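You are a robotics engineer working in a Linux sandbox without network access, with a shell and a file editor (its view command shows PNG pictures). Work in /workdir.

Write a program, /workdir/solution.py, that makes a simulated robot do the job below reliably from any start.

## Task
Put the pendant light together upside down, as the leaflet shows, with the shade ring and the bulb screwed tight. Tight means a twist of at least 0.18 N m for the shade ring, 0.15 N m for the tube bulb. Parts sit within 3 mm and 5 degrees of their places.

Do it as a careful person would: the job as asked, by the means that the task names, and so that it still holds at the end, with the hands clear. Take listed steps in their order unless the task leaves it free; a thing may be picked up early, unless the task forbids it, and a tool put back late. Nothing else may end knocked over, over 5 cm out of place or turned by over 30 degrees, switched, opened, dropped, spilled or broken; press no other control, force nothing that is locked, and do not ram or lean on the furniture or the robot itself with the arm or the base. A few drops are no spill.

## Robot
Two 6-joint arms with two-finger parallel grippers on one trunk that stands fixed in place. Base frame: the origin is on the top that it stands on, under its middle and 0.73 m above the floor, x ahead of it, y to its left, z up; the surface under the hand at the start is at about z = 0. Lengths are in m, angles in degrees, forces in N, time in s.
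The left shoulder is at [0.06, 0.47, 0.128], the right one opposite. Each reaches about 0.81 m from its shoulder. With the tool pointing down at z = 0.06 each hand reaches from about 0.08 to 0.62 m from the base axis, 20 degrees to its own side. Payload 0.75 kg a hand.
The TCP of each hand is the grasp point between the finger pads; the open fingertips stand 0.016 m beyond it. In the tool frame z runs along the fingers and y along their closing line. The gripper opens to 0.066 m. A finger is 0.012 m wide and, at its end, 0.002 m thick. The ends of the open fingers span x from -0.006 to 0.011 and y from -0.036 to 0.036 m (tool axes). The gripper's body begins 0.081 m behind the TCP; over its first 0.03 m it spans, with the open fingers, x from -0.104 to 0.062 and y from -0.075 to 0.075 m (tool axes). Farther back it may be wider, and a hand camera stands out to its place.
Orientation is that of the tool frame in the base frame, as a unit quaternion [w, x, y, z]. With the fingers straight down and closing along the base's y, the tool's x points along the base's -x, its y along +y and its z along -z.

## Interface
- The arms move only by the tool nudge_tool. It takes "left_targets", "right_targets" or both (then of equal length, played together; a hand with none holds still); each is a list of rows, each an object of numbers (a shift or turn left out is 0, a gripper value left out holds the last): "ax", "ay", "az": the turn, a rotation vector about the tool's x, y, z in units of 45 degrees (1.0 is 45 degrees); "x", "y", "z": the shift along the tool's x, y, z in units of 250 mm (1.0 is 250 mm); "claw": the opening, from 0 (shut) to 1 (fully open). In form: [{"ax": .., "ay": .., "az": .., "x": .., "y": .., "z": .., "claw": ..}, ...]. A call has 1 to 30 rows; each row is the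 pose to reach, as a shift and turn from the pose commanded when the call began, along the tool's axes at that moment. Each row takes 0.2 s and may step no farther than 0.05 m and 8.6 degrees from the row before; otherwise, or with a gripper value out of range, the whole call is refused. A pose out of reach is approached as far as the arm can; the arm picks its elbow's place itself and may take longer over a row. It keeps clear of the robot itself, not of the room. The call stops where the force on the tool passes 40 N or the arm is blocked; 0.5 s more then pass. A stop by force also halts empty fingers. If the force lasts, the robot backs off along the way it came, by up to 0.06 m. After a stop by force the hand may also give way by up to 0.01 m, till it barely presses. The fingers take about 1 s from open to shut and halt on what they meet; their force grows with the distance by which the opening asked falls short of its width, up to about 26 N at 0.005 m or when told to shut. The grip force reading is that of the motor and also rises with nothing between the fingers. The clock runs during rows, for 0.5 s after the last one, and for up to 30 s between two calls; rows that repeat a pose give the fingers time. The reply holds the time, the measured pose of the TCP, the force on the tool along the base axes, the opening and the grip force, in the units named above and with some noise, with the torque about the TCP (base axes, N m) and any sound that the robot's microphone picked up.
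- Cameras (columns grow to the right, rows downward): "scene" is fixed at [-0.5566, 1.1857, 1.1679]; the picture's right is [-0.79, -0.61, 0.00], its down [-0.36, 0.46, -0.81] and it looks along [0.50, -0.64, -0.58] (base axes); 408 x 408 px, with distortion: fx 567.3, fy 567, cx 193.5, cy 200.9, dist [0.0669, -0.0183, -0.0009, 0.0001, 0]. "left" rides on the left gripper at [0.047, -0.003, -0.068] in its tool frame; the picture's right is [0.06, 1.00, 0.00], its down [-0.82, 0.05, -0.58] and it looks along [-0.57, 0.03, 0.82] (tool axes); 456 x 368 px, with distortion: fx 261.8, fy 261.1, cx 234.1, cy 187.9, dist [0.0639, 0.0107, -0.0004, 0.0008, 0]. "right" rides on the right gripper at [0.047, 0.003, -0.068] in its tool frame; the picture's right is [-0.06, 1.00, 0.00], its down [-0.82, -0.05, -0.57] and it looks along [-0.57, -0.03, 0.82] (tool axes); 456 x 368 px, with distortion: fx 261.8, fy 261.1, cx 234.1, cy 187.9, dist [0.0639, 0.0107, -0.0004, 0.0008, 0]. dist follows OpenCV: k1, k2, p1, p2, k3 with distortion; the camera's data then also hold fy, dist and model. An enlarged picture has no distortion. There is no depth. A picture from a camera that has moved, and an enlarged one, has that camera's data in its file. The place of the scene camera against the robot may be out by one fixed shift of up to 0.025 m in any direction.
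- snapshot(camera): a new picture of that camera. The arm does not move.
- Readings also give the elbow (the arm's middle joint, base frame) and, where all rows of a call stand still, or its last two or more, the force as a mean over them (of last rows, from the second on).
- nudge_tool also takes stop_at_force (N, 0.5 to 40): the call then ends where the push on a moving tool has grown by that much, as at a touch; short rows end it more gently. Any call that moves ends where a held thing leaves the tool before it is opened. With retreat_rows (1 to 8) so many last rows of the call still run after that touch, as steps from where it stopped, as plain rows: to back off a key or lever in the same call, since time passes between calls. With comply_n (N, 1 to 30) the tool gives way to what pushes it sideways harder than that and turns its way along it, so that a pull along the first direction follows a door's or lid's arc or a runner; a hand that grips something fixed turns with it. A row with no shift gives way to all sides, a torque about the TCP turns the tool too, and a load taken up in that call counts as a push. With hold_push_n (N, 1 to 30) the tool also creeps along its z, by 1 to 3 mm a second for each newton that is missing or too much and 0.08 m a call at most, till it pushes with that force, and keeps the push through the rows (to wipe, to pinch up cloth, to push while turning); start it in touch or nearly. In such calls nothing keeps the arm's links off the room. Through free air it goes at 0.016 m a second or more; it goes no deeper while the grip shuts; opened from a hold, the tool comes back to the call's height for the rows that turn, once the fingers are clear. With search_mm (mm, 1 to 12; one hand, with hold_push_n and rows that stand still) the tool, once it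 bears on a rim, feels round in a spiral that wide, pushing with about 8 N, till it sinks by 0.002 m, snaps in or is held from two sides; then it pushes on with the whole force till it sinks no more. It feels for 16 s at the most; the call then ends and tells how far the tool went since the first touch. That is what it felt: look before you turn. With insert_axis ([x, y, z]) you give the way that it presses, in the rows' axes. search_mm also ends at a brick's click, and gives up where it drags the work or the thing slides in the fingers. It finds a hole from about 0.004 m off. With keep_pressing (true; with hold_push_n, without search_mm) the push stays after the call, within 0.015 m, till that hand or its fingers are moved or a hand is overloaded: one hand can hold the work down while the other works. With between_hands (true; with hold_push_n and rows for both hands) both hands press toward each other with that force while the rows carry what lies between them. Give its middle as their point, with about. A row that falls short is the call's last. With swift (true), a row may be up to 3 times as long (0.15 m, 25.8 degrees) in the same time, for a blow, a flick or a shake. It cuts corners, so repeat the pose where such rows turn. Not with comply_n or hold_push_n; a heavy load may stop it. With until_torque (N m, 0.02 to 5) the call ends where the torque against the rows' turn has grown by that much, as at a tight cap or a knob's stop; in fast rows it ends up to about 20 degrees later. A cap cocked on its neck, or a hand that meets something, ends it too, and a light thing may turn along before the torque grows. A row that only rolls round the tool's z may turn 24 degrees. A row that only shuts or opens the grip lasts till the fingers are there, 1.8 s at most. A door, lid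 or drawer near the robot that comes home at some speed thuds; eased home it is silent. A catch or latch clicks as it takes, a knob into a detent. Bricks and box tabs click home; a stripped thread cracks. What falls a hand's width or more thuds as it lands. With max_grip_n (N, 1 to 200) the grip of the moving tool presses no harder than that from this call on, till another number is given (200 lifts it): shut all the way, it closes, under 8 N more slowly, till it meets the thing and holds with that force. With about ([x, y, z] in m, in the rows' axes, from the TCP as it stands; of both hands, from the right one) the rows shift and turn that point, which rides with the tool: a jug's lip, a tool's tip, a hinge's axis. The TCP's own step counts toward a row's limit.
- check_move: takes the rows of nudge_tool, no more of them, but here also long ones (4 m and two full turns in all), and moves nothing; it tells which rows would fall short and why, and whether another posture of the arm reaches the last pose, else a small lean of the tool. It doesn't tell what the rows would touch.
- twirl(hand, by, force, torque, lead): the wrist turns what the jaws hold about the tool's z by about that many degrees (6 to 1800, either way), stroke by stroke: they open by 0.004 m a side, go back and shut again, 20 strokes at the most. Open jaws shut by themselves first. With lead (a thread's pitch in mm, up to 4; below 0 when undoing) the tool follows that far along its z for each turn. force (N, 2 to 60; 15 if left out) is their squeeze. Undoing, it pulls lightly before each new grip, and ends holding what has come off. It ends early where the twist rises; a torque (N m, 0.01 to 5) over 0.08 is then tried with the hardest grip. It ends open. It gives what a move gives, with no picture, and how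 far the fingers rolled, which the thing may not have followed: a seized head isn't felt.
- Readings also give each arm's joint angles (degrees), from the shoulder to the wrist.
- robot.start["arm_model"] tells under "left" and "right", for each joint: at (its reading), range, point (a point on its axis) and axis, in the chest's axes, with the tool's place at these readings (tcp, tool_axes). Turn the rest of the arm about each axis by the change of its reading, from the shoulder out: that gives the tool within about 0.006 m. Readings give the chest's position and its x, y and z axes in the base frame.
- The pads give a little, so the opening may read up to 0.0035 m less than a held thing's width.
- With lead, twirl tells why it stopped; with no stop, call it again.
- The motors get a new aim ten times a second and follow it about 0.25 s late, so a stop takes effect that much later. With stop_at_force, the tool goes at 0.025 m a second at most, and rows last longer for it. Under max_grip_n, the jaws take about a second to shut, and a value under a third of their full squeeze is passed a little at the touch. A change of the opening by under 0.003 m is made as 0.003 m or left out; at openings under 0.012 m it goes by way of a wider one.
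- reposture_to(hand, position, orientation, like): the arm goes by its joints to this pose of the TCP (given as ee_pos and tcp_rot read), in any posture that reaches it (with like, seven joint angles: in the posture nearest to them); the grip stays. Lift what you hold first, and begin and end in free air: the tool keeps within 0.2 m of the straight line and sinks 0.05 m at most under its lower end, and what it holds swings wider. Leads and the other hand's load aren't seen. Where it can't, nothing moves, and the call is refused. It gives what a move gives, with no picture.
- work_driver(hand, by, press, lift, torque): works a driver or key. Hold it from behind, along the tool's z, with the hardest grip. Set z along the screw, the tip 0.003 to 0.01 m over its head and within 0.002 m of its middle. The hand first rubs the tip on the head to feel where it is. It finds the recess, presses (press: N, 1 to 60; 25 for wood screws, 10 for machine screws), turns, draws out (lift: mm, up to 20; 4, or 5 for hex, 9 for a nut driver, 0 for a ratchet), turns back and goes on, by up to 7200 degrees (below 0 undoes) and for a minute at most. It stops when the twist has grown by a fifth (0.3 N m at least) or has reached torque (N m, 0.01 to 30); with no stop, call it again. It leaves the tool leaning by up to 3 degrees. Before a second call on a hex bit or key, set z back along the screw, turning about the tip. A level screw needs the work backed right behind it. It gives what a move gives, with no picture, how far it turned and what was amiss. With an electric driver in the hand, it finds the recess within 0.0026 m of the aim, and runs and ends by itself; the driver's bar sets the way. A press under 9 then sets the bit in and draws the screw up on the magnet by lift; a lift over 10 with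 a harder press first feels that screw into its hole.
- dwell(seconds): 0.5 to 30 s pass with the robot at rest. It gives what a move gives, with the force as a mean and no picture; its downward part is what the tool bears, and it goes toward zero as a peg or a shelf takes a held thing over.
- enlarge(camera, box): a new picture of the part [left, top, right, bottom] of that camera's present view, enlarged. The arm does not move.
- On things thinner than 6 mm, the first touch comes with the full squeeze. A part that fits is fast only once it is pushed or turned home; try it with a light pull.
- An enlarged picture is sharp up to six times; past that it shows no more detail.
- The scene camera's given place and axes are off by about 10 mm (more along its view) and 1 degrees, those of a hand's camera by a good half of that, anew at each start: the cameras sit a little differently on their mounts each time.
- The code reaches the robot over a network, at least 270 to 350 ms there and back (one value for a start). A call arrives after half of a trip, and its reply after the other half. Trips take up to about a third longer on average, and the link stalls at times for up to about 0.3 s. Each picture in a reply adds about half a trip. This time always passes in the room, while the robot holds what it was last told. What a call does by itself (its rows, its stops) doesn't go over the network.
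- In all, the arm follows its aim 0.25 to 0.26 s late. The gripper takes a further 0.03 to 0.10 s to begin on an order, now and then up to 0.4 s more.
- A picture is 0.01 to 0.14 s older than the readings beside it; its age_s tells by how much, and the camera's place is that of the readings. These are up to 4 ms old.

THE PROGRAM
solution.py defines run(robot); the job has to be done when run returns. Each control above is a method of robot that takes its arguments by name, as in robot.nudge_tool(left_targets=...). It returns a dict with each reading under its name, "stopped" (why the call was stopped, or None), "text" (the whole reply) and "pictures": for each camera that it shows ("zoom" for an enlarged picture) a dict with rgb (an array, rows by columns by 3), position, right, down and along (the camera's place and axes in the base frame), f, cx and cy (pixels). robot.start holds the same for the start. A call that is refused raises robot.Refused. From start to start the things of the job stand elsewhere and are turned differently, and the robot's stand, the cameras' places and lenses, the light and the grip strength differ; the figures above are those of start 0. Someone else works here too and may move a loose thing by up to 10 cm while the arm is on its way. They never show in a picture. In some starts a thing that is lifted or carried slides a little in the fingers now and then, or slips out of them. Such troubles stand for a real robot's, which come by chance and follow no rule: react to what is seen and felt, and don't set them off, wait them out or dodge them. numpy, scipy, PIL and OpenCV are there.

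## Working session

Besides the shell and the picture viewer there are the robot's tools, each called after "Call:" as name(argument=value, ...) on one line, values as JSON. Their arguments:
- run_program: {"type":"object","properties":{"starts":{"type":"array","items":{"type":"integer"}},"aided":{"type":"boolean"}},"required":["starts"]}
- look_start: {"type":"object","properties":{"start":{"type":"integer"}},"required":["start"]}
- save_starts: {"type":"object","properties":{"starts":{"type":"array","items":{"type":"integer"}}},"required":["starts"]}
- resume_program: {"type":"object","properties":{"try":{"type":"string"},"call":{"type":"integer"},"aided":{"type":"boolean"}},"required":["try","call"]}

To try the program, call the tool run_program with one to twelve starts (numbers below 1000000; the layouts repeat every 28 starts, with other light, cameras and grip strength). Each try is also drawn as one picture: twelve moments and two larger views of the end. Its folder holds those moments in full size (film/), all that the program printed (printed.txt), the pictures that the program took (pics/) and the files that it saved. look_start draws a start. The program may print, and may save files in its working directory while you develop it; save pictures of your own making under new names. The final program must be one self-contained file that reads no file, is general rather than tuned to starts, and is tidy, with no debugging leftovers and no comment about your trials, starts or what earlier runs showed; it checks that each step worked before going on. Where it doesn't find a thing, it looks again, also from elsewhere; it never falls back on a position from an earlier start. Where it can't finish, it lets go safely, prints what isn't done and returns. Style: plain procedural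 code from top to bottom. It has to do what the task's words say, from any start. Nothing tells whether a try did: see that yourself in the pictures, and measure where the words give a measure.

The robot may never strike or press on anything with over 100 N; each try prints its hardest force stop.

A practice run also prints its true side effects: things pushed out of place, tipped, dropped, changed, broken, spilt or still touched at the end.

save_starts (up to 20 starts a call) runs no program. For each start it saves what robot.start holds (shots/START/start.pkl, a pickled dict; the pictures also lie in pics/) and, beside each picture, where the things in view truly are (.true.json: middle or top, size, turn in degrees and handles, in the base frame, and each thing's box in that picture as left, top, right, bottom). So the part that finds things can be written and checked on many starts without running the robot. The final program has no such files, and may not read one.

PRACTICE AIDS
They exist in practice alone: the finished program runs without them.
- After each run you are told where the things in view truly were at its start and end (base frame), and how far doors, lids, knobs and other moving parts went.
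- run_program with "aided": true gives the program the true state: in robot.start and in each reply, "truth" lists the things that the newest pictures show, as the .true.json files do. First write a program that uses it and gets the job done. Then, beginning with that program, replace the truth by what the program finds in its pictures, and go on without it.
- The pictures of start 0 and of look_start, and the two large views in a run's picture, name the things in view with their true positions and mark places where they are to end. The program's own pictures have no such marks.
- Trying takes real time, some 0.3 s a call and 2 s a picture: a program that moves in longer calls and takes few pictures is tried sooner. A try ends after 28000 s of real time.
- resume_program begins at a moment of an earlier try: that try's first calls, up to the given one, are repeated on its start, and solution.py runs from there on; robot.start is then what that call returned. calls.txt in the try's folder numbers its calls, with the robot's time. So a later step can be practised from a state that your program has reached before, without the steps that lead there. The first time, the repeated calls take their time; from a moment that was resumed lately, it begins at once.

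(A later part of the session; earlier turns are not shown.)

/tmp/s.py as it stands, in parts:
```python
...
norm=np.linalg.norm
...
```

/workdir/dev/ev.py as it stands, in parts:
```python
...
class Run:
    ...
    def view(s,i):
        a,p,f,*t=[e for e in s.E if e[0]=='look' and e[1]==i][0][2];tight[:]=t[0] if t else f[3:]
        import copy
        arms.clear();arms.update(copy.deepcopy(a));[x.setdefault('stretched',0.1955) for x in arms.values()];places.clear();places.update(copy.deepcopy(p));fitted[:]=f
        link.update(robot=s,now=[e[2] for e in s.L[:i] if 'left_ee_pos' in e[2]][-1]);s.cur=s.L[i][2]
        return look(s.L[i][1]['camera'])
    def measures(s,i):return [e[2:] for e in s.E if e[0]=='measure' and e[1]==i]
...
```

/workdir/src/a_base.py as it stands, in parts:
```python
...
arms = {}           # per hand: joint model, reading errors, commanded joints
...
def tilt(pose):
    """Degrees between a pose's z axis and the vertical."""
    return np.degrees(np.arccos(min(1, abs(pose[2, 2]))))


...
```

```bash
cd /workdir && cat src/d_plan.py
```

```text
# ---------------------------------------------------------------- room for the hands

def box_points(low, high):
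    spans = (np.linspace(a, b, int((b - a) / 0.012) + 2) for a, b in zip(low, high))
    points = np.array(list(itertools.product(*spans)))
    return points[(np.isclose(points, low) | np.isclose(points, high)).any(1)]


# The gripper behind its fingers, in the tool's frame: rail, camera, housing and wrist.
HAND_POINTS = np.vstack([box_points(low, high) for low, high in (
    ((-0.032, -0.075, -0.115), (0.032, 0.075, -0.081)),
    ((0.03, -0.016, -0.105), (0.062, 0.016, -0.065)),
    ((-0.09, -0.025, -0.12), (-0.03, 0.025, -0.1)),
    ((-0.106, -0.025, -0.165), (-0.03, 0.025, -0.12)),
    ((-0.04, -0.04, -0.24), (0.04, 0.04, -0.115)))])
# Boxes as (middle, half size). Around the body: its plate, the battens, the block and the leaflet.
FIXTURES = [((0, 0, 0), (0.061, 0.061, PLATE_TOP)), ((0, 0, 0), (0.07, 0.05, 0.03)), ((0, 0, 0), (0.05, 0.07, 0.03)),
            ((0.06, -0.24, 0), (0.025, 0.025, 0.034)), ((0.4, 0.465, 0), (0.25, 0.3, 0.27))]
# What parts may lie on: the board, the washer's sticks and the plate.
STICKS = ((0.06, -0.14, 0), (0.028, 0.017, 0.02))
SUPPORTS = [((0, 0, 0), (*BOARD_HALF, BOARD_TOP)), STICKS, FIXTURES[0]]
# In the base frame: the robot's mast and the feet of its arms.
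ROBOT_PARTS = [((0, 0, 0.5), (0.04, 0.04, 0.5)), ((0.06, 0.47, 0.1), (0.07, 0.07, 0.1)),
               ((0.06, -0.47, 0.1), (0.07, 0.07, 0.1))]


def finger_points(opening):
    return np.array([(x, side * (opening / 2 + y), FINGERTIP - back)
                     for back in np.r_[0, 0.004, 0.008:0.1:0.008] for side in (-1, 1)
                     for x in np.linspace(-0.004 - 0.28 * back, 0.01 + 0.22 * back, 3)
                     for y in (0, 0.003 + min(0.47 * back, 0.025))])


def part_points(name, pose):
    return carry(pose, np.vstack([circle(radius, height, 16)[0] for radius, height in PROFILE[name]]))


def box_distance(boxes, points):
    centres, halves = np.array(boxes).transpose(1, 0, 2)
    beyond = abs(points[:, None] - centres) - halves
    return (norm(np.maximum(beyond, 0), axis=2) + np.minimum(beyond.max(2), 0)).min()


def profile_distance(profile, points):
    corners = np.array(profile)
    flat = np.c_[np.hypot(points[:, 0], points[:, 1]), points[:, 2]]
    flat = flat[((flat < corners.max(0) + 0.06) & (flat > corners.min(0) - 0.06)).all(1)]
    offsets, steps = flat[:, None] - corners[:-1], np.diff(corners, axis=0)
    part = np.clip((offsets * steps).sum(2) / (steps ** 2).sum(1), 0, 1)
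    return norm(offsets - part[..., None] * steps, axis=2).min(initial=0.06)


def dish_level(points):
    """Height of the shade's inside under each point that is in or over it, else 0."""
    if "shade" not in places:
        return np.zeros(len(points))
    local = carry(inv(places["shade"]), points)
    radius = norm(local[:, :2], axis=1)
    above = local[:, 2] - np.interp(radius, [0.047, 0.0935], [0.0025, 0.0315])
    return np.where((radius < SHADE_RADIUS) & (above > -0.015), np.asarray(points)[:, 2] - above, 0)


def in_dish(point):
    return dish_level([point])[0] > 0


def ground(points, name, margin=0.0):
    """Height of what a part, or the fingers that take it, would meet under each point."""
    local, level = carry(inv(places["body"]), points), np.zeros(len(points))
    for centre, half in SUPPORTS:
        level[(abs(local - centre) < np.add(half, margin))[:, :2].all(1)] = half[2]
    return level if name == "shade" else np.maximum(level, dish_level(points))


def clearance(points, things):
    """Least distance from the points to the robot, the fixtures and the given (name, pose) things."""
    local = carry(inv(places["body"]), points)
    return min(box_distance(ROBOT_PARTS, points), box_distance(FIXTURES, local), profile_distance(STEM, local),
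               *(profile_distance(PROFILE[name], carry(inv(pose), points)) for name, pose in things))


def others(name):
    return [(other, pose) for other, pose in places.items() if other != name]


def in_work():
    """The part that is to be fitted or tightened next."""
    return next((name for name in SEAT if name not in (tight if name in THREAD else fitted)), None)


def lamp(body):
    """The body and the parts on it, as (name, pose) things."""
    return [("body", body), ("foot", body)] + [(part, home(part, body)) for part in fitted]


def home(name, body=None, lift=0.0):
    """A part's pose on the body."""
    body = places["body"] if body is None else body
    return frame(place=body[:3, 3] + [0, 0, SEAT[name] + lift])


# ---------------------------------------------------------------- planning grips

# A way to grip: the point between the pads in the part's frame and in the tool's, the opening to
# come with, the width held, and the leans (degrees from the part's axis) that the tool may have.
Grip = namedtuple("Grip", "on_part on_tool opening width leans")
RING_LEANS = (15, 0, 30, -15, 45, -30, -45)
TIP = (0.003, 0, 0.011)
# Per part: first the grip for fitting it, then a narrow one for getting it out of a tight spot.
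GRIPS = {name: [Grip((0, 0, height), TIP, FULL_OPENING, 2 * RADIUS[name], RING_LEANS),
                Grip((0, 0.023, height), TIP, 0.022, 0.007, RING_LEANS)]
         for name, height in (("collar", 0.007), ("washer", 0.002), ("ring", 0.008))}
GRIPS["shade"] = [Grip((0, 0.094, 0.036), TIP, 0.026, 0.004, (0,))]
GRIPS["bulb"] = [Grip((0, 0, 0.062), (0.0035, 0, 0.003), 0.062, 0.043, (-45, -38, -52, 45, -70, 70, -90, 90, 0)),
                 Grip((0, 0, 0.015), TIP, 0.04, 0.026, (-90, 90, -110, 110, -130, 130))]
AMPLE_ROOM = 0.009      # round the hand, where a later grip is counted on
ENOUGH_ROOM = 0.012     # more is no better


def backed(tool, rise):
    """The tool drawn back along its fingers till it is this much higher."""
    return shifted(tool, tool[:3, 2] * rise / tool[2, 2])


def way_out(tool, rise):
    """The way from a grip: first straight up, then back along the fingers."""
    return backed(shifted(tool, [0, 0, min(rise, 0.02)]), max(rise - 0.02, 0))


def aloft(tool, load=None):
    """The tool raised till it clears the lamp with its load, a (name, hold) pair."""
    points = np.vstack([HAND_POINTS, finger_points(0), *([part_points(load[0], inv(load[1]))] if load else [])])
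    top = SEAT["shade"] + SHADE_HEIGHT if "shade" in fitted else SOCKET_TOP + 0.01
    return shifted(tool, [0, 0, max(0, top + 0.02 - carry(tool, points)[:, 2].min())])


def room_at(hand, name, tool, hold, opening, things):
    """Least room for the hand on its way to and from a grip; below zero if it can't get there."""
    path = [way_out(tool, rise) for rise in np.arange(0, 0.061, 0.01)]
    top = aloft(path[-1], (name, hold))
    if any(posture(hand, pose) is None for pose in (top, tool)):
        return -1
    centre = middle(name, tool @ inv(hold))
    if ground([centre], name)[0] > 0.025 or in_dish(centre):    # the fingertips may touch what it lies on
        path[0] = way_out(tool, 0.008)
    path += [shifted(path[-1], [0, 0, rise]) for rise in np.arange(0.015, top[2, 3] - path[-1][2, 3], 0.015)]
    shape, low = np.vstack([HAND_POINTS, finger_points(opening)]), carry(tool, HAND_POINTS)
    return min(ENOUGH_ROOM, (low[:, 2] - ground(low, name, 0.005)).min(),
               clearance(np.vstack([carry(pose, shape) for pose in path]), things))


def hold_at(grip, lean):
    """The tool's pose in the part's frame for a grip at a lean."""
    return frame(downward(0, lean), grip.on_part - downward(0, lean) @ grip.on_tool)


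def lean_of(hold):
    """Degrees by which the tool leans from the axis of the part that it holds."""
    return np.degrees(np.arctan2(hold[2, 0], -hold[2, 2]))


def fitting_turn(hand, name, hold, body, spare=True):
    """The best turn about the socket (a pose) for fitting a part that is held so; None if there is none."""
    if name == "bulb" and not -65 < lean_of(hold) < -28:     # else the hand's camera can't see its neck
        return None
    shape = np.vstack([HAND_POINTS, finger_points(GRIPS[name][0].opening)[48:]])
    things, choices = [("shade", home("shade", body))] * (name not in ("collar", "shade")), []
    for turn in map(spin, range(0, 360, 10)):
        tool = home(name, body, 0.003) @ turn @ hold
        if clearance(carry(tool, shape), things) < (0.006 if spare else 0.002):
            continue
        high = aloft(tool, (name, hold))
        angles = posture(hand, high, spare)
        if angles is not None and posture(hand, tool, spare) is not None:
            strain = max(norm(wrist_offset(hand, high)), 0.55) + 0.005 * abs(angles[5]) - 0.1 * min(angles[4], 0.7)
            choices.append((strain, len(choices), turn))
    return min(choices)[2] if choices else None


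def grip_choices(name, pose, grip, hands, for_fitting):
    """The (cost, hand, lean, tool pose) of all ways to apply a grip that keep the fingertips off the ground."""
    tips = np.vstack([finger_points(width)[:12] for width in (grip.opening, grip.width)])
    best_lean = 15 if name in RINGS else grip.leans[0]
    most_slant = 0.75 if name == "bulb" and not for_fitting else 0.15      # of the closing line
    for lean, yaw in itertools.product(grip.leans, range(0, 360, 15)):
        tool = pose @ spin(yaw) @ hold_at(grip, lean)
        ends = carry(tool, tips)
        floor = ground(ends, name, 0.004)
        rise = max(0, (floor - ends[:, 2]).max() + (-0.002 if name == "washer" else 0.0015))
        if tool[2, 2] < -0.57 and abs(tool[2, 1]) < most_slant and rise < 0.007:
            tool[2, 3] += rise
            cost = rise + 0.002 * (tilt(tool) / 45) ** 2 + 0.02 * abs(tool[2, 1])
            cost += 2 * np.ptp(floor) * (name == "washer")      # else the fingers might take its sticks too
            cost += 0.005 * for_fitting * ((lean - best_lean) / 45) ** 2
            cost += 0.008 * for_fitting * (name in RINGS and lean < 0)      # the camera would see the socket aslant
            for hand in hands:
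                turning = norm(difference(tool_pose(hand), tool)[3:])
                repeats = sum(which == hand and norm(difference(failed, tool) * [10, 10, 10, 1, 1, 1]) < 0.55
                              for which, failed in failed_grips)
                effort = 0.005 * norm(wrist_offset(hand, tool)) + 0.0005 * turning + 0.0015 * (turning > 0.25)
                yield cost + effort + 0.004 * repeats, hand, lean, tool


def plan_grip(name, pose, things, hands=HANDS, for_fitting=True, least_room=0.004, begun=None):
    """The best (hand, tool pose, grip) for taking a part at a pose; None if there is no room or reach.

    A grip that is begun goes before the others.
    """
    in_order = sorted(GRIPS[name], key=lambda grip: grip is not begun)
    for least, grip in list(itertools.product((least_room, 0), in_order))[:1 if for_fitting else None]:
        best, best_score, fits = None, -np.inf, {}
        for cost, hand, lean, tool in sorted(grip_choices(name, pose, grip, hands, for_fitting), key=lambda c: c[0]):
            if ENOUGH_ROOM - cost <= best_score:
                break
            hold = inv(pose) @ tool
            room = room_at(hand, name, tool, hold, grip.opening, things) if fits.get((hand, lean), True) else -1
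            if room > least and room - cost > best_score:
                if for_fitting and (hand, lean) not in fits:
                    fits[hand, lean] = fitting_turn(hand, name, hold, places["body"]) is not None
                if fits.get((hand, lean), True):
                    best, best_score = (hand, tool, grip), room - cost
        if best:
            return best
    return None


def easy_to_take(name, pose):
    """Whether a part at this pose can well be gripped for fitting when its turn comes."""
    things = others(name)
    if name not in ("collar", "shade"):
        things = [thing for thing in things if thing[0] != "shade"] + [("shade", home("shade"))]
    return plan_grip(name, pose, things, least_room=AMPLE_ROOM) is not None


def free_places(name, near):
    """The (place, level) pairs where a part has level room to lie, the roomy and near ones first."""
    far_side = places["body"][0, 3] + BOARD_HALF[0] - 0.03      # the bench ends soon beyond the board
    spots, chosen = [], []
    for place in itertools.product(np.arange(0.11, far_side, 0.025), np.arange(-0.38, 0.39, 0.025)):
        around = circle(max(RADIUS[name], HEIGHT[name] / 2) + 0.006, 0.025, 16)[0] + [*place, 0]
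        level, free = ground(around, name), clearance(around, others(name))
        if np.ptp(level) == 0 and free > 0.015 and norm(place - places["body"][:2, 3]) > 0.15:
            spots.append((0.05 * norm(place - near) - free, place, level[0]))
    for _, place, level in sorted(spots):
        if all(norm(place - other) > 0.04 for other, _ in chosen):
            chosen.append((np.array(place), level))
    return chosen


def plan_spot(hand, name, hold, grip, near):
    """A pose to lay a held part in, if possible one from which it is easy to take; None if there is none."""
    second_best = None
    for place, level in free_places(name, near):
        toward = arms[hand]["point"][1][:2] - place
        for heading in bearing(toward) + np.array(sorted(range(-150, 181, 30), key=abs)):
            spot = lying_pose(name, place, heading, level)
            if (spot @ hold)[2, 2] > 0:
                spot = spot @ spin(180)
            if room_at(hand, name, spot @ hold, hold, grip.opening, others(name)) > AMPLE_ROOM:
                if easy_to_take(name, spot):
                    return spot
                second_best = spot if second_best is None else second_best
                if name != "bulb":
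                    break
    return second_best


def plan_turnover(name):
    """A (hand, pose) for laying a ring where the hand has room to swing round it; None if there is none."""
    holds = [hold_at(GRIPS[name][0], lean) for lean in (-45, 0, 45)]
    for place, level in free_places(name, places["body"][:2, 3]):
        for hand, heading in itertools.product(HANDS, range(0, 360, 30)):
            spot = lying_pose(name, place, heading, level)
            if all(room_at(hand, name, spot @ hold, hold, FULL_OPENING, others(name)) > AMPLE_ROOM for hold in holds):
                return hand, spot
    return None
```

```bash
cd /workdir && head -c 28000 src/e_steps.py
```

```text
# ---------------------------------------------------------------- going about

SPREADS = (0.44, 0.29, 0.15)    # how far to its side a hand stands when it looks across the bench


def other_hand(hand):
    return "left" if hand == "right" else "right"


def lookout(hand, spread):
    """A pose from which a hand's camera looks across the bench from its own side."""
    return frame(downward(-90 * SIDE[hand]), [0.27, SIDE[hand] * spread, 0.3])


def go_up(hand):
    """Take a hand up to where it can cross the bench."""
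    tool = tool_pose(hand)
    if tool[2, 3] < 0.08:
        tool = way_out(tool, 0.09 - tool[2, 3])
        move(hand, tool, stride=0.015)
    high = aloft(tool, arms[hand]["holds"])
    while posture(hand, high) is None and high[2, 3] > tool[2, 3]:
        high[2, 3] -= 0.003
    if high[2, 3] > tool[2, 3] + 0.008:
        move(hand, high, stride=0.02)


def park(hand):
    """Take a hand aside, clear of the work."""
    if not arms[hand]["parked"]:
        go_up(hand)
        move(hand, lookout(hand, SPREADS[0]))
        arms[hand]["parked"] = True


def travel(hand, target, opening=None):
    """Go up, across and down to a pose, with the other hand out of the way."""
    park(other_hand(hand))
    arms[hand]["parked"] = False
    go_up(hand)
    high = aloft(target, arms[hand]["holds"])
    move(hand, high, opening, stride=0.025)
    if high[2, 3] > target[2, 3]:
        move(hand, target, stride=0.02)


# ---------------------------------------------------------------- looking round

SURE = 0.6      # the merit from which a find is trusted


def learn_from(view):
    """Add what a picture shows of the body and the shade to the calibration."""
    for name in ("body", "shade"):
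        found = find(view, name) if name == "body" or "body" in places else None
        if found:
            pose = found["world"]
            level = 0 if name == "body" else BOARD_TOP
            places.setdefault(name, lying_pose(name, pose[:2, 3], bearing(pose[:, 0]), level))
            found = measure(view, name, frame(places[name][:3, :3], pose[:3, 3]),
                            doubt(0.01, 0.01, 4, 3 if name == "body" else 0.01), 0.008)
        if found:
            note(view, name, found)
    calibrate()


def survey_stations(hand):
    """Poses to look from: across the bench and then, if the body is found, near it from two more sides."""
    for spread in SPREADS:
        yield lookout(hand, spread)
    if "body" in places:
        for yaw, lean, x, y in ((40, -10, -0.07, 0.08), (130, -5, 0.03, 0.11)):
            pose = frame(downward(-SIDE[hand] * yaw, lean), places["body"][:3, 3] + [x, SIDE[hand] * y, 0.24])
            if posture(hand, pose) is not None:
                yield pose


def survey():
    """Calibrate both arms on their fingers, the body and the shade, and find the loose parts."""
    views = []
    for hand in HANDS[::-1]:
        park(hand)
    for hand in HANDS:
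        for opening in (0.025, 0.045, FULL_OPENING):
            set_claw(hand, opening)
            sight_fingers(look(hand))
        calibrate()
        for pose in survey_stations(hand):
            travel(hand, pose)
            views.append(look(hand))
            learn_from(views[-1])
    if {seen["hand"] for seen in sightings if seen["name"] == "body"} != set(HANDS):
        raise RuntimeError("the pendant body is not in sight of both hands")
    for hand in HANDS:
        arms[hand]["socket"] = places["body"]
    for name in ("bulb", "washer", "collar", "ring"):
        found = [result for result in (find(view, name) for view in views) if result]
        best = max(found, key=lambda result: result["merit"], default=None)
        if best and best["merit"] > SURE:
            places[name] = settled(name, best["world"])
        elif best:
            lost[name] = middle(name, best["world"])


def overlook(point):
    """The (hand, pose) stations, one or none, from which a camera looks down on a point."""
    hand = min(HANDS, key=lambda hand: norm(point[:2] - arms[hand]["point"][1][:2]))
    outward = unit((point - arms[hand]["point"][1]) * [1, 1, 0])
    for back in (0.02, 0.06, 0.1, -0.02, 0.15):
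        place = [*point[:2], 0.26] - back * outward
        pose = frame(downward(bearing(outward)), place)
        if posture(hand, pose) is not None and clearance(carry(pose, HAND_POINTS), []) > 0.02:
            return [(hand, pose)]
    return []


def seek(name):
    """Look for a part: where it was last, then from one place after another, and closer where it seems to be."""
    last = lost.get(name, places["body"][:3, 3])
    stations = [(hand, lookout(hand, spread)) for hand in HANDS for spread in SPREADS]
    for point in itertools.product((0.1, 0.42), (-0.42, -0.2, 0.05, 0.27), [0]):
        stations += overlook(np.array(point))
    stations += overlook(places["body"][:3, 3])
    stations = overlook(last) + sorted(stations, key=lambda station: norm(station[1][:2, 3] - last[:2]))
    tried, found = [], []
    while stations:
        hand, pose = stations.pop(0)
        travel(hand, pose, FULL_OPENING)
        result = find(look(hand), name)
        if result:
            found.append(result)
            centre = middle(name, result["world"])
            if result["merit"] > SURE:
                break
            if all(norm(centre - point) > 0.03 for point in tried):
                tried.append(centre)
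                stations[:0] = overlook(centre)
    best = max(found, key=lambda result: result["merit"], default=None)
    if not best or best["merit"] < SURE - 0.2:
        raise RuntimeError(f"the {name} is not in sight")
    places[name] = settled(name, best["world"])


def look_again(hand, name):
    """Measure a part and its neighbours anew, from close by."""
    view = look(hand)
    for part in sorted(set(places) - {"body", *fitted}, key=lambda part: part == name):
        was = middle(part, places[part])
        if norm((was - middle(name, places[name]))[:2]) < 0.22:
            found = [measure(view, part, places[part], doubt(0.004, 0.003, 6), 0.006, hiding(part))]
            if not found[0] or found[0]["share"] < 0.9:
                found += [result for result in [find(view, part)] if result and result["merit"] > SURE]
            best = max(filter(None, found), key=quality, default=None)
            if best and norm(middle(part, best["world"]) - was) < 0.13:
                places[part] = settled(part, best["world"], 0.16 if part == name else 0.3)
            elif part == name:
                lost[name] = middle(name, places.pop(name))
                raise RuntimeError(f"the {name} is no longer there")


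def measure_socket(view, guess, load=()):
    """The body's pose, from the socket or from a part that is fitted round it; None if they aren't seen."""
    for name in ["ring"] if "ring" in tight else ["body"] + ["washer"] * ("washer" in fitted):
        seat, top = (np.eye(4), SOCKET_TOP) if name == "body" else (home(name, np.eye(4)), HEIGHT[name])
        blockers = [thing for thing in lamp(guess) if thing[0] not in (name, "foot")] + list(load)
        found = measure(view, name, guess @ seat, doubt(0.003, 0.002, 0.4, 1), 0.005, blockers)
        if found:
            return frame(guess[:3, :3], carry(found["world"], [0, 0, top]) - [0, 0, seat[2, 3] + top])
    return None


def socket_view(tool):
    """A pose near a fitting pose, turned alike, from which the camera sees the socket well."""
    top = places["body"][:3, 3] + [0, 0, SOCKET_TOP]
    aside = tool[:3, 1] * (tool[:3, 1] @ (tool[:3, 3] - top)) / 2
    return backed(frame(tool[:3, :3], top + aside), 0.06)


def sight_socket(hand, tool):
    """Measure where the body stands for this arm when its hand is turned like this tool pose."""
    for shift in (np.zeros(3), -0.02 * unit(wrist_offset(hand, tool)), 0.03 * tool[:3, 0], -0.03 * tool[:3, 0]):
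        pose = shifted(socket_view(tool), shift * [1, 1, 0])
        if posture(hand, pose) is not None and posture(hand, aloft(pose)) is not None:
            travel(hand, pose, FULL_OPENING)
            body = measure_socket(look(hand), places["body"])
            if body is not None:
                return body
    raise RuntimeError("the socket is not in sight")


# ---------------------------------------------------------------- taking and laying down

def grips(hand, width):
    """Whether the fingers hold something of this width."""
    return max(0.001, width - 0.006) < reading(hand, "grip_width") < width + 0.003


def measure_hold(hand, view, body, anew=False):
    """See how the part sits in the fingers; it may have slid or swung. False if it isn't seen there.

    Unless it is measured anew, the hold stays as it was but for one that fits the picture clearly better.
    """
    (name, hold), grip = arms[hand]["holds"], arms[hand]["grip"]
    if not grips(hand, grip.width):
        lose_hold(hand)
    hold = spin(-np.degrees(np.arctan2(-hold[0, 1], hold[1, 1]))) @ hold
    tool, pivot, found = camera_pose(view) @ inv(mount(hand)), frame(place=grip.on_tool), []
    unmoved = measure(view, name, tool @ inv(hold), doubt(0.0001, 0.0001, 0.1), 0.001, lamp(body), 0.4)
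    if not anew and unmoved and unmoved["share"] > 0.8:
        return True
    unsure = np.r_[0.004, 0.002, 0.004, np.radians([3 if grip.on_part[1] else 1, 6, 0.01])]
    slides = [(0, 0, 0), (0.004, 0, 0), (-0.004, 0, 0), (0, 0, -0.004), (0, 0, 0.004), (0, 0, -0.008)]
    for swing in (0, 15, -15, 30, -30):
        guess = tool @ pivot @ frame(rotation([0, np.radians(swing), 0])) @ inv(pivot) @ inv(hold)
        found += filter(None, (measure(view, name, guess @ frame(place=slide), unsure, 0.004, lamp(body))
                               for slide in slides))
        if any(result["share"] > 0.75 for result in found):
            break
    best = max(found, key=quality, default=None)
    if best and (anew or not unmoved or best["count"] > 1.3 * unmoved["count"]):
        hold = inv(best["world"]) @ tool
    arms[hand]["holds"] = name, hold
    return bool(best or unmoved)


def descend(hand, tool):
    """Go down slowly to a pose, and again if friction holds the tool above it."""
    for _ in range(3):
        move(hand, tool, stride=0.006)
        if tool_pose(hand)[2, 3] < tool[2, 3] + 0.0015:
            break


def approach(hand, name, for_fitting):
    """Come down toward a part, looking twice on the way. Gives the tool's pose for gripping it."""
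    height = grip = None
    for _ in range(7):
        plan = plan_grip(name, places[name], others(name), [hand], for_fitting, begun=grip)
        if plan is None:
            raise RuntimeError(f"the {hand} hand has no room to grip the {name}")
        _, tool, grip = plan
        arms[hand]["origin"] = tool
        miss = difference(tool_pose(hand), way_out(tool, height or 0))
        if height is None or norm(miss[:3]) > 0.02 or norm(miss[3:]) > 0.3 or grip is not arms[hand]["grip"]:
            height, arms[hand]["grip"] = 0.06, grip
            travel(hand, way_out(tool, height), grip.opening)
        elif height > 0.04:
            height = 0.038
            move(hand, way_out(tool, height), stride=0.015)
        else:
            return tool
        look_again(hand, name)
    raise RuntimeError(f"the {name} doesn't lie still")


def take_hold(hand, name):
    """Shut the fingers on a part and feel that it is between them."""
    hold, grip = inv(places[name]) @ tool_pose(hand), arms[hand]["grip"]
    set_claw(hand, 0)
    if not grips(hand, grip.width):
        set_claw(hand, grip.opening)
        raise RuntimeError(f"the fingers missed the {name}")
    arms[hand]["holds"] = name, hold
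    del places[name]


def pick_up(hand, name, for_fitting):
    """Grip a part, lift it and see that it came along."""
    tool = approach(hand, name, for_fitting)
    move(hand, way_out(tool, 0.02), stride=0.012)
    trim(hand, tool[:3, 3])
    descend(hand, tool)
    if name != "washer":
        trim(hand, tool[:3, 3], tolerance=0.0015)
    take_hold(hand, name)
    move(hand, way_out(tool, 0.02), stride=0.006)
    move(hand, way_out(tool, 0.06), stride=0.015)
    if not measure_hold(hand, look(hand), places["body"], anew=True) and for_fitting:
        raise RuntimeError(f"the {name} is not seen in the fingers")


def let_go(hand):
    places[arms[hand]["holds"][0]] = held_pose(hand)
    arms[hand]["holds"] = None
    set_claw(hand, arms[hand]["grip"].opening)


def set_down(hand, tool):
    """Carry the held part to a tool pose, or as near above it as the ground allows, and let go."""
    travel(hand, way_out(tool, 0.06))
    measure_hold(hand, look(hand), places["body"])
    name, hold = arms[hand]["holds"]
    points = np.vstack([carry(tool, finger_points(arms[hand]["grip"].width)), part_points(name, tool @ inv(hold))])
    tool = shifted(tool, [0, 0, max(0, (ground(points, name) - points[:, 2]).max())])
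    move(hand, way_out(tool, 0.02), stride=0.012)
    move(hand, tool, stride=0.004)
    let_go(hand)


def lay_down(hand):
    """Lay the held part on a free place from which it can be taken well, or else where it came from."""
    name, hold = arms[hand]["holds"]
    spot = plan_spot(hand, name, hold, arms[hand]["grip"], tool_pose(hand)[:2, 3])
    set_down(hand, arms[hand]["origin"] if spot is None else spot @ hold)
    places[name] = settled(name, places[name])
    go_up(hand)


def turn_over(name):
    """Take a ring to a free place, stand it on its edge, grip it anew and lay it on its other face."""
    plan = plan_turnover(name)
    if plan is None:
        raise RuntimeError(f"there is no room to turn the {name} over")
    hand, spot = plan
    pick_up(hand, name, for_fitting=True)
    for quarters, height in enumerate((0, RADIUS[name] - HEIGHT[name] / 2, 0)):
        turn = spot[:3, :3] @ tipped(0, -quarters * np.pi / 2)
        arms[hand]["origin"] = centred(name, turn, middle(name, spot) + [0, 0, height]) @ arms[hand]["holds"][1]
        set_down(hand, arms[hand]["origin"])
        if quarters < 2:
            tool = shifted(spot @ hold_at(GRIPS[name][0], 45), [0, 0, height + 0.002])
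            move(hand, way_out(tool, 0.008), stride=0.01)
            descend(hand, tool)
            take_hold(hand, name)
    places[name] = settled(name, places[name])
    go_up(hand)


def move_aside(name):
    """Lay a part in a better place, with the hand that grips it best unless only the other has room for it."""
    best = plan_grip(name, places[name], others(name), for_fitting=False)
    if best is None:
        lost[name] = middle(name, places.pop(name))
        raise RuntimeError(f"there is no room to grip the {name}")
    plans = filter(None, [best, plan_grip(name, places[name], others(name), [other_hand(best[0])], False)])
    hand = next((hand for hand, tool, grip in plans
                 if plan_spot(hand, name, inv(places[name]) @ tool, grip, tool[:2, 3]) is not None), best[0])
    pick_up(hand, name, for_fitting=False)
    lay_down(hand)


# ---------------------------------------------------------------- fitting

# Heights of a part's lower end: where it meets the socket, and where the hand lets go of it.
ENTRY = {"collar": SOCKET_TOP, "shade": SOCKET_TOP, "washer": SOCKET_TOP, "ring": SOCKET_TOP, "bulb": 0.145}
RELEASE = {"collar": 0.114, "shade": 0.1255, "washer": 0.131, "ring": 0.1415, "bulb": 0.133}


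def fitting_pose(hand, name, hold, body, height):
    """The tool's pose with the part upright over the socket, its lower end at this height."""
    for spare in (True, False):
        turn = fitting_turn(hand, name, hold, body, spare)
        if turn is not None:
            return home(name, body, height - SEAT[name]) @ turn @ hold
    raise RuntimeError(f"the {name} sits badly in the fingers")


def look_down(hand, body):
    """Measure the held part and, where it shows beneath it, the socket. Gives the body's pose."""
    view = look(hand)
    measure_hold(hand, view, body)
    found = measure_socket(view, body, [(arms[hand]["holds"][0], held_pose(hand))])
    return body if found is None else found


def lower(hand, body, goal):
    """Lower the held part along the socket in small steps to a height; where it sticks, circle a little."""
    name, hold = arms[hand]["holds"]
    stalled = 0
    for _ in range(30):
        if ENTRY[name] + 0.002 < held_pose(hand)[2, 3] - body[2, 3] < ENTRY[name] + 0.012:
            trim(hand, body[:3, 3], inv(hold)[:3, 3])
        before = held_pose(hand)[2, 3] - body[2, 3]
        if before < goal + 0.001 or stalled > (0.007 if before < goal + 0.004 else 0.015):
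            break
        step = np.clip(before - goal, 0.002, 0.004)
        aim = shifted(forward(hand, arms[hand]["aim"])[0], [0, 0, -step])
        play(hand, [shifted(aim, point) for point in circle(0.003, 0, 8)[0] if stalled > 0.007] + [aim])
        stalled = max(0, stalled + step - (before - held_pose(hand)[2, 3] + body[2, 3]))


def put_on(hand, body):
    """Carry the held part over the socket, lower it and let go once it is seen to be down."""
    name = arms[hand]["holds"][0]
    for _ in range(3):
        travel(hand, fitting_pose(hand, name, arms[hand]["holds"][1], body, ENTRY[name] + 0.024))
        for _ in range(3):
            body = look_down(hand, body)
            if tilt(held_pose(hand)) < 2 and norm((held_pose(hand) - body)[:2, 3]) < 0.005:
                break
            move(hand, fitting_pose(hand, name, arms[hand]["holds"][1], body, ENTRY[name] + 0.02), stride=0.008)
        lower(hand, body, ENTRY[name] + 0.011)
        body = look_down(hand, body)
        lower(hand, body, RELEASE[name])
        if measure_hold(hand, look(hand), body) and seated(name, held_pose(hand), body):
            let_go(hand)
            move(hand, backed(tool_pose(hand), 0.05 if name == "bulb" else 0.03), stride=0.01)
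            return
        rise_needed = body[2, 3] + ENTRY[name] + 0.022 - held_pose(hand)[2, 3]
        move(hand, shifted(tool_pose(hand), [0, 0, rise_needed]), stride=0.008)
        aside = shifted(tool_pose(hand), -0.13 * unit(wrist_offset(hand, tool_pose(hand)) * [1, 1, 0]))
        travel(hand, aloft(aside, arms[hand]["holds"]))
        if not measure_hold(hand, look(hand), body, anew=True):
            break
    raise RuntimeError(f"the {name} doesn't go on")


def seated(name, pose, body):
    """Whether a part at this pose is level on the socket and at least as far down as it goes without turning."""
    offset = pose[:3, 3] - body[:3, 3]
    level = tilt(pose) < (16 if name == "collar" else 8)
    return level and norm(offset[:2]) < 0.006 and SEAT[name] - 0.006 < offset[2] < RELEASE[name] + 0.005


def check_seat(hand, name):
    """See from the side that a part sits on the socket and, if it has a thread, how high."""
    above = turning_pose(hand, places["body"], 0.22)
    travel(hand, shifted(above, 0.11 * above[:3, 0]) @ frame(rotation([0, np.radians(-10), 0])), FULL_OPENING)
    view = look(hand)
    body = None if name in THREAD else measure_socket(view, places["body"])
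    if body is None:
        body = arms[hand]["socket"]
    blockers = [thing for thing in lamp(body) if thing[0] != name]
    found = [measure(view, name, home(name, body, lift), doubt(0.001, 0.005, 5), 0.006, blockers, 0.5)
             for lift in (0, 0.005, 0.01, 0.017)]
    found = max(filter(None, found), key=quality, default=None)
    if not found:
        lost[name] = middle(name, places.pop(name))
        raise RuntimeError(f"the {name} is not seen on the body")
    places[name] = settled(name, found["world"])
    if not seated(name, found["world"], body):
        raise RuntimeError(f"the {name} doesn't sit well")
    places[name] = home(name, lift=found["world"][2, 3] - body[2, 3] - SEAT[name] if name in THREAD else 0)


def is_home(name):
    return places[name][2, 3] < SEAT[name] + 0.005


# ---------------------------------------------------------------- screwing

# Per part: the TCP's height for turning it, the opening between strokes and the thread's pitch.
THREAD = {"ring": (0.154, 0.063, 0.0025), "bulb": (0.19, 0.056, 0.0033)}
STROKE_END = 160        # degrees of the wrist's roll, either way


def roll(hand, degrees, pitch=0.0, rate=4, **options):
    """Turn the tool about its z, rate degrees a row, following a thread's pitch. True if a torque ended it."""
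    start, count = forward(hand, arms[hand]["aim"])[0], int(abs(degrees) / rate) + 1
    path = [start @ frame(place=[0, 0, pitch * angle / 360]) @ spin(angle)
            for angle in np.linspace(0, degrees, count + 1)[1:]]
    return play(hand, path, **options)


def wrist_roll(hand):
    """Degrees by which the wrist stands rolled about the tool's z."""
    return reading(hand, "joint angles")[6] * arms[hand]["roll sign"]


def twist(hand):
    """The torque that resists a tightening turn."""
    return reading(hand, "ft_torque")[2]


def turning_hand():
    return min(HANDS, key=lambda hand: norm(wrist_offset(hand, places["body"])))


def turning_pose(hand, body, height):
    """The tool upright over the socket, its camera on the shoulder's side."""
    return frame(downward(bearing(body[:3, 3] - arms[hand]["point"][1])), body[:3, 3] + [0, 0, height])


def pull_tight(hand, idle):
    """Turn on in small steps. True once the twist is well over what the free thread takes."""
    for _ in range(8):
        roll(hand, 2)
        if twist(hand) > idle + 0.33:
            return True
    return False


def stroke(hand, name, tool, idle):
    """Roll back, grip the part and turn it as far as the wrist goes. True if it is tight then."""
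    roll(hand, -STROKE_END - wrist_roll(hand), rate=20)
    for _ in range(3):
        if abs(tool_pose(hand)[2, 3] - tool[2, 3]) > 0.0015:
            move(hand, tool @ spin(np.degrees(difference(tool, tool_pose(hand))[5])), stride=0.008)
    trim(hand, tool[:3, 3])
    set_claw(hand, 0)
    if not grips(hand, 2 * RADIUS[name]):
        fitted.remove(name)
        lost[name] = middle(name, places.pop(name))
        raise RuntimeError(f"the fingers missed the {name}")
    play(hand, [shifted(forward(hand, resting_aim(hand))[0], [0, 0, -0.002])])
    for _ in range(6):
        if wrist_roll(hand) > STROKE_END - 25:
            break
        if not roll(hand, min(105, STROKE_END - 5 - wrist_roll(hand)), THREAD[name][2], until_torque=0.2):
            idle.append(twist(hand))
        elif pull_tight(hand, np.median(idle)):
            return True
    return False


def take_off(name):
    """Lay aside a ring that has dropped past its thread: it went on askew or, if it does so again, wrong way up."""
    fitted.remove(name)
    refits.append(name)
    if len(refits) % 2:
        move_aside(name)
    else:
        turn_over(name)
    fitted.remove("washer")     # it may have come along, so it is checked again


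def screw(name):
    """Turn a part down its thread, stroke by stroke, till it is tight, and see that it is home."""
    hand, (height, opening, _) = turning_hand(), THREAD[name]
    tool = turning_pose(hand, arms[hand]["socket"], height)
    away = shifted(tool, 0.08 * tool[:3, 0] + [0, 0, 0.015] if name == "bulb" else [0, 0, 0.028])
    travel(hand, away, FULL_OPENING)
    move(hand, tool, stride=0.012)
    idle, done, was_home = [0.1], False, is_home(name)
    try:
        for _ in range(8):
            done = stroke(hand, name, tool, idle)
            set_claw(hand, opening)
            if done:
                break
    finally:
        set_claw(hand, FULL_OPENING)
        roll(hand, -wrist_roll(hand), rate=20)
        move(hand, away, stride=0.012)
    check_seat(hand, name)
    if name == "ring" and was_home and not done:
        take_off(name)
    if not (done and is_home(name)):
        raise RuntimeError(f"the {name} is not both tight and home")
    tight.append(name)


# ---------------------------------------------------------------- the job

MOST_TROUBLES = 10     # per part


def may_roll_off():
    """Whether the bulb lies so near the board's edge that it could roll over it."""
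    pose = places["bulb"]
    sides = carry(pose, [(0, y, z) for y in (-0.035, 0.035) for z in (0.05, 0.075)])
    return ground([middle("bulb", pose)], "bulb")[0] > 0 and ground(sides, "bulb").min() == 0


def make_room(name):
    """Before a part is fitted, move those that would roll away or be out of reach afterwards."""
    if name == "collar" and may_roll_off():
        move_aside("bulb")
    if name == "shade":
        for part in ("ring", "bulb", "washer"):
            if not easy_to_take(part, places[part]):
                move_aside(part)


def transfer(name):
    """Take a part from where it lies and put it on the body. Gives the hand that did it."""
    if not plan_grip(name, places[name], others(name)):
        move_aside(name)
    plan = plan_grip(name, places[name], others(name))
    if plan is None:
        raise RuntimeError(f"the {name} can't be gripped for fitting")
    hand, tool, _ = plan
    arms[hand]["origin"], body = tool, arms[hand]["socket"]
    if places[name][2, 3] < 0.1:
        if name in THREAD:
            turner = turning_hand()
            arms[turner]["socket"] = sight_socket(turner, turning_pose(turner, places["body"], 0.2))
        body = sight_socket(hand, fitting_pose(hand, name, inv(places[name]) @ tool, places["body"], 0.16))
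    pick_up(hand, name, for_fitting=True)
    put_on(hand, body)
    if name == "bulb":
        park(hand)
    return hand


def fit_part(name):
    """Put a part on the body, unless it is there already, and see that it sits."""
    hand = turning_hand()
    if not seated(name, places[name], places["body"]):
        make_room(name)
        hand = transfer(name)
    check_seat(turning_hand() if name in THREAD else hand, name)
    fitted.append(name)


def next_step():
    """Do what the job needs next."""
    missing = [name for name in SEAT if name not in places]
    loaded = [hand for hand in HANDS if arms[hand]["holds"]]
    if any("socket" not in arms[hand] for hand in HANDS):
        survey()
    elif loaded:
        lay_down(loaded[0])
    elif missing:
        seek(missing[0])
    elif in_work() in fitted:
        screw(in_work())
    else:
        fit_part(in_work())


def make_safe():
    """Lay down what a hand still holds, open the hands and take them aside."""
    for hand in HANDS:
        for _ in range(3):
            try:
                if arms[hand]["holds"]:
                    lay_down(hand)
                if not arms[hand]["parked"]:
                    set_claw(hand, max(0.026, reading(hand, "grip_width") + 0.006))
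                    park(hand)
                break
            except RuntimeError as trouble:
                print(f"Clearing the {hand} hand: {trouble}.")


def run(robot):
    """Work step by step; after a trouble, clear the hands and go on from how things are then."""
    set_up(robot)
    troubles = Counter()
    while in_work() and troubles[in_work()] < MOST_TROUBLES:
        try:
            next_step()
        except RuntimeError as trouble:
            print(f"Trouble: {trouble}.")
            troubles[in_work()] += 1
            failed_grips.extend((hand, arms[hand]["origin"]) for hand in HANDS if not arms[hand]["parked"])
            make_safe()
    make_safe()
    undone = [f"the {name} is not fitted" for name in SEAT if name not in fitted]
    undone += [f"the {name} is not tight" for name in THREAD if name in fitted and name not in tight]
    print("Not done: " + ", ".join(undone) + "." if undone else "The pendant light is together.")
```

```bash
cd /workdir && cat dev/ev.py; cat dev/tr.sh; dev/tr.sh 038 85 | cut -c1-220 | tail -40; sed -n 345,376p src/a_base.py; sed -n 1,55p src/b_vision.py
```

```text
import sys,glob,pickle,time
for f in('a_base','b_vision','c_find','d_plan','e_steps'):exec(open('/workdir/src/%s.py'%f).read())
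np.set_printoptions(precision=1,suppress=True,linewidth=220)
NM={'collar':'brass collar','shade':'enamel shade','washer':'fibre washer','ring':'shade ring','bulb':'tube bulb','body':'pendant body'}
class Run:
    def __init__(s,run):
        s.L=pickle.load(open('/workdir/runs/%s/log.pkl'%run,'rb'));s.E=pickle.load(open('/workdir/runs/%s/ev.pkl'%run,'rb'));s.Refused=KeyError;s.name=run
        s.looks=[e[1] for e in s.E if e[0]=='look']
    def snapshot(s,camera):return s.cur
    def view(s,i):
        a,p,f,*t=[e for e in s.E if e[0]=='look' and e[1]==i][0][2];tight[:]=t[0] if t else f[3:]
        import copy
        arms.clear();arms.update(copy.deepcopy(a));[x.setdefault('stretched',0.1955) for x in arms.values()];places.clear();places.update(copy.deepcopy(p));fitted[:]=f
        link.update(robot=s,now=[e[2] for e in s.L[:i] if 'left_ee_pos' in e[2]][-1]);s.cur=s.L[i][2]
        return look(s.L[i][1]['camera'])
    def measures(s,i):return [e[2:] for e in s.E if e[0]=='measure' and e[1]==i]
    def truth(s,i,name):
        for e in s.L[i::-1]:
            for t in e[2].get('truth',[]):
                if t['name']==NM[name]:return t
def overlay(view,items,scale=2,im=None):
    if im is None:im=cv2.resize(view['rgb'][...,::-1],None,fx=scale,fy=scale,interpolation=cv2.INTER_CUBIC)
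    C=inv(camera_pose(view))
    for name,pose,bl,col in items:
        for p,n,c in visible_edges(view,name,C@pose,[(o,C@q) for o,q in bl]):
            for x,y in project(view,carry(C@pose,p)):
                if abs(x)<2000 and abs(y)<2000:cv2.circle(im,(int(((x+.5)*scale-.5)*16),int(((y+.5)*scale-.5)*16)),14,col,-1,cv2.LINE_AA,4)
    return im
def sheet(ims,cols):
    while len(ims)%cols:ims.append(0*ims[0])
    cv2.imwrite('/workdir/pics/m.png',np.vstack([np.hstack(ims[r:r+cols]) for r in range(0,len(ims),cols)]))
if __name__=='__main__' and sys.argv[0].endswith('ev.py'):
    ims=[];sc=float(sys.argv[2])
    for a in sys.argv[3:]:
        if 'start' in a:R=Run(a);continue
        i=max(k for k in R.looks if k<=int(a));v=R.view(i)
        M=R.measures(i);im=overlay(v,[(m[0],m[1] if m[5] is None else m[5]['world'],m[4],(0,0,255) if m[5] is None else (0,255,0)) for m in M[:4]],sc)
        cv2.putText(im,'%s %d'%(R.name[4:],i),(3,14),0,.5,(0,255,255),1);ims.append(im)
    sheet(ims,int(sys.argv[1]))
#!/bin/bash
# short story of runs
for d in /workdir/runs/$1_start${2:-*}; do echo "== $(basename $d)"; grep -E "DROP|TROUBLE|sought|laid|PICK.*False|force on" $d/trace.txt | sed -E 's/RuntimeError: //; s/TROUBLE (s[0-9]+ n[0-9]+|none|None)/T/; s/ \[.(fit_part|screw|seek|survey).*//; s/^ *([0-9]+) +[0-9]+/\1/; s/ +/ /g' | cut -c1-110 | uniq -f1 | head -${3:-14}; done
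== 038_start85
35 PICK right bulb False
56 laid [ 119.8 -376.7 23.7] t90 true [ 114 -377 21] t90
217 T the ring doesn't sit well
    play(hand, path, opening)
    if norm(tool_pose(hand)[:3, 3] - target[:3, 3]) > 0.025:
        raise RuntimeError(f"the {hand} hand didn't get to the place")
    # Commands are relative and can't be read back: the arm's answer corrects the record of them.
    arm["aim"] = arm["aim"] + 0.4 * np.clip(read_joints(hand) - expected, -0.02, 0.02)


def trim(hand, place, point=np.zeros(3), tolerance=0.0009):
    """Bring a point that rides with the tool over a place, by small turns of the wrist."""
    arm = arms[hand]
    for _ in range(5):
        angles = read_joints(hand)
        pose, jacobian = forward(hand, angles + arm["error"][:6])
        lever = pose[:3, :3] @ point
        miss = (place - pose[:3, 3] - lever)[:2]
        if norm(miss) < tolerance:
            return
        effect = (jacobian[:3] + np.cross(jacobian[3:].T, lever).T)[:2]
        used = [3, 4] if norm(miss) < 0.004 and abs(np.linalg.det(effect[:, 3:5])) > 0.015 else None
        if used is None:
            change = np.linalg.lstsq(jacobian, np.r_[miss, 0, 0, 0, 0], rcond=1e-2)[0]
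        else:
            change = np.zeros(6)
            change[used] = np.linalg.solve(effect[:, used], miss)
        change[abs(change) * norm(effect, axis=0) < 0.00035] = 0
        turning_back = (arm["aim"] - resting_aim(hand)) * change < 0
        change += turning_back * np.sign(change) * slack(hand, angles)[1] / 2
        play(hand, straight(hand, arm["aim"] + change, 0.01))


def set_claw(hand, opening):
    play(hand, [forward(hand, arms[hand]["aim"])[0]], opening)


# ---------------------------------------------------------------- pictures

def sigmoid(x):
    return 1 / (1 + np.exp(-x))


def colour_maps(rgb):
    """For each colour of the kit, how well each pixel matches it."""
    smooth = cv2.GaussianBlur(rgb.astype(np.float32), (0, 0), 0.6)
    logs = np.log(smooth + 12)
    red, yellow, light = logs[..., 0] - logs[..., 1], logs[..., 1] - logs[..., 2], logs.mean(2)
    lively = light + 1.5 * np.maximum(red + yellow, -0.1)
    neutral = 1 - 1.3 * np.clip(red + yellow, -0.1, 0.6) - 2 * np.clip(-red - 0.08, 0, 0.3)
    return {
        "rgb": smooth,
        "gold": sigmoid((yellow - 0.55) * 8) * sigmoid((0.6 - red) * 10),
        "red": sigmoid((red - 0.52) * 10) * sigmoid((0.6 - yellow) * 8),
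        "black": sigmoid((np.percentile(lively[:200], 65) - 0.75 - lively) * 5) * neutral,
        "white": 0.8 * (light - 2 * abs(red) - 2 * np.maximum(yellow, -0.05)),
    }


def project(view, points):
    """Pixels of points given in the camera's frame."""
    depth = np.maximum(points[:, 2], 1e-3)
    x, y = np.clip(points[:, 0] / depth, -3, 3), np.clip(points[:, 1] / depth, -3, 3)
    k1, k2, p1, p2, _ = view["dist"]
    r2 = np.minimum(x * x + y * y, 2)
    scale = 1 + k1 * r2 + k2 * r2 * r2
    return np.c_[view["f"] * (x * scale + 2 * p1 * x * y + p2 * (r2 + 2 * x * x)) + view["cx"],
                 view["fy"] * (y * scale + 2 * p2 * x * y + p1 * (r2 + 2 * y * y)) + view["cy"]]


def sample(image, pixels, outside=0.0):
    return map_coordinates(image, [pixels[..., 1], pixels[..., 0]], order=1, cval=outside)


def mount(hand, error=None):
    """The camera's true pose in the tool's frame."""
    error = arms[hand]["error"] if error is None else error
    return arms[hand]["mount"] @ motion(error[6:])


def camera_pose(view, error=None):
    error = arms[view["hand"]]["error"] if error is None else error
    return forward(view["hand"], view["joints"] + error[:6])[0] @ mount(view["hand"], error)


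def finger_corners(opening, side, back):
    """The corners of a finger's section, this far back from its tip."""
    inner, outer = opening / 2, opening / 2 + 0.002 + min(0.47 * back, 0.025)
    return [(x, side * y, FINGERTIP - back)
            for x in (0.009 + 0.19 * back, -0.002 - 0.2 * back) for y in (inner, outer)]
```

```bash
cd /workdir && cat > dev/t30.py <<'EOF'
exec(open('/workdir/dev/ev.py').read().split("if __name__")[0])
import os
for d in sorted(glob.glob('/workdir/runs/03[378]_start*')):
    R=Run(os.path.basename(d))
    out=[]
    for i in R.looks:
        M=R.measures(i)
        if len(M)==4 and all(m[0]=='ring' for m in M):
            R.view(i)
            ok=[m[5] for m in M if m[5]]
            if not ok: out.append('%d none'%i);continue
            b=max(ok,key=quality)
            hand=R.L[i][1]['camera']
            off=(b['world'][:3,3]-arms[hand]['socket'][:3,3])*1000
            out.append('%d t%.1f xy%.1f z%.1f n%d'%(i,tilt(b['world']),norm(off[:2]),off[2],b['count']))
    print(R.name,' | '.join(out))
EOF
python3 dev/t30.py
```

```text
033_start48 186 t2.9 xy148.9 z18.3 n79 | 188 t3.1 xy149.3 z17.2 n84 | 213 t1.6 xy0.7 z138.0 n71 | 264 t1.0 xy0.7 z128.6 n70
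033_start51 220 t3.1 xy2.7 z140.3 n79 | 277 t1.4 xy1.4 z130.1 n70
033_start55 208 t1.7 xy1.2 z138.4 n67 | 264 t1.3 xy0.7 z129.5 n70
033_start56 193 t4.0 xy301.9 z11.3 n100 | 195 t1.9 xy302.1 z11.3 n93 | 223 t6.2 xy1.0 z140.1 n90 | 273 t0.5 xy0.9 z130.9 n70
033_start57 256 t6.2 xy0.8 z140.7 n90 | 311 t0.7 xy0.6 z131.2 n68
033_start58 181 t2.8 xy274.3 z14.5 n95 | 183 t1.2 xy274.7 z12.8 n89 | 210 t6.6 xy0.8 z139.8 n68 | 265 t0.7 xy1.0 z131.6 n69
033_start59 240 t1.2 xy1.4 z138.6 n72 | 295 t0.3 xy0.6 z130.0 n73
033_start60 213 t3.4 xy0.4 z142.7 n90 | 266 t2.8 xy0.8 z131.7 n69
033_start61 385 t0.8 xy155.7 z16.6 n82 | 387 t0.9 xy156.0 z15.2 n79 | 419 t1.0 xy0.8 z137.7 n68 | 467 t1.2 xy0.9 z129.6 n72
033_start62 187 t1.9 xy118.8 z12.4 n73 | 272 t6.2 xy0.7 z138.3 n62 | 324 t0.6 xy0.3 z130.0 n71
033_start63 224 t7.8 xy1.1 z140.9 n93 | 276 t0.5 xy0.5 z132.6 n71
033_start64 224 t2.2 xy0.7 z146.2 n81 | 282 t0.5 xy0.4 z134.2 n74
037_start65 288 t4.8 xy0.9 z139.3 n61 | 340 t1.4 xy1.7 z130.9 n68
037_start66 228 t3.3 xy1.2 z140.7 n83 | 280 t1.2 xy0.9 z131.0 n72
037_start67 242 t2.7 xy275.3 z14.4 n101 | 244 t2.8 xy275.0 z13.3 n96 | 271 t6.6 xy0.5 z140.7 n94 | 324 t0.7 xy0.5 z131.3 n73
037_start68 255 t6.2 xy0.8 z138.7 n63 | 316 t1.1 xy0.9 z130.4 n72
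037_start69 224 t1.7 xy0.3 z139.3 n70 | 275 t2.3 xy0.3 z130.7 n68
037_start70 208 t5.5 xy0.3 z140.0 n91 | 262 t1.1 xy0.3 z129.2 n67
037_start71 214 t5.9 xy2.1 z140.5 n87 | 269 t1.7 xy1.3 z129.7 n68
037_start72 215 t3.4 xy0.6 z135.0 n59 | 301 t0.5 xy0.6 z130.9 n71 | 389 t1.7 xy0.5 z131.5 n69 | 466 t1.9 xy1.0 z132.0 n71 | 555 t8.1 xy0.4 z139.7 n93 | 559 t6.4 xy0.3 z138.6 n64 | 608 t1.0 xy0.8 z130.8 n70
037_start73 221 t5.2 xy0.1 z140.4 n92 | 272 t1.1 xy0.6 z130.7 n72
037_start74 222 t1.8 xy0.7 z143.0 n82 | 278 t0.9 xy0.2 z132.3 n73
037_start75 223 t6.2 xy1.4 z139.8 n79 | 277 t1.1 xy0.4 z131.1 n71
037_start76 179 t2.4 xy148.2 z18.7 n82 | 181 t3.1 xy148.1 z18.1 n89 | 211 t4.2 xy1.7 z141.2 n80 | 272 t0.9 xy1.2 z132.3 n70
038_start72 184 t3.5 xy181.7 z14.8 n95 | 186 t1.9 xy181.8 z13.7 n86 | 212 t5.9 xy0.8 z138.7 n61 | 266 t0.7 xy0.8 z130.5 n64
038_start77 214 t2.9 xy1.5 z141.3 n79 | 270 t0.9 xy1.0 z131.8 n70
038_start78 183 t25.4 xy226.9 z11.6 n86 | 185 t25.3 xy227.2 z10.6 n78 | 214 t4.7 xy0.7 z141.0 n93 | 269 t1.3 xy0.8 z131.0 n71
038_start79 234 t1.3 xy0.1 z139.1 n67 | 285 t2.7 xy0.7 z129.2 n71
038_start80 265 t8.0 xy1.2 z140.5 n93 | 269 t6.9 xy0.8 z138.5 n65 | 321 t0.3 xy1.0 z130.7 n71
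038_start81 168 t0.9 xy181.2 z15.9 n78 | 170 t0.9 xy181.5 z14.8 n91 | 201 t1.1 xy0.3 z139.5 n62 | 253 t2.6 xy0.2 z129.3 n72
038_start82 219 t2.8 xy1.4 z138.2 n67 | 269 t1.2 xy0.9 z130.1 n68
038_start83 231 t1.1 xy0.6 z137.8 n70 | 287 t1.2 xy1.0 z128.5 n73
038_start84 242 t5.8 xy0.8 z139.7 n83 | 294 t0.6 xy1.4 z130.9 n69
038_start85 217 t8.6 xy0.5 z140.6 n93 | 221 t8.5 xy0.8 z139.5 n84 | 225 t6.2 xy0.4 z138.2 n60 | 277 t0.4 xy0.4 z131.9 n73
038_start86 180 t4.2 xy274.0 z15.2 n75 | 182 t3.1 xy273.9 z14.9 n87 | 205 t3.8 xy0.3 z143.2 n84 | 253 t0.4 xy0.3 z132.9 n74
038_start87 213 t1.3 xy0.5 z138.9 n67 | 265 t2.6 xy0.9 z129.4 n71
```

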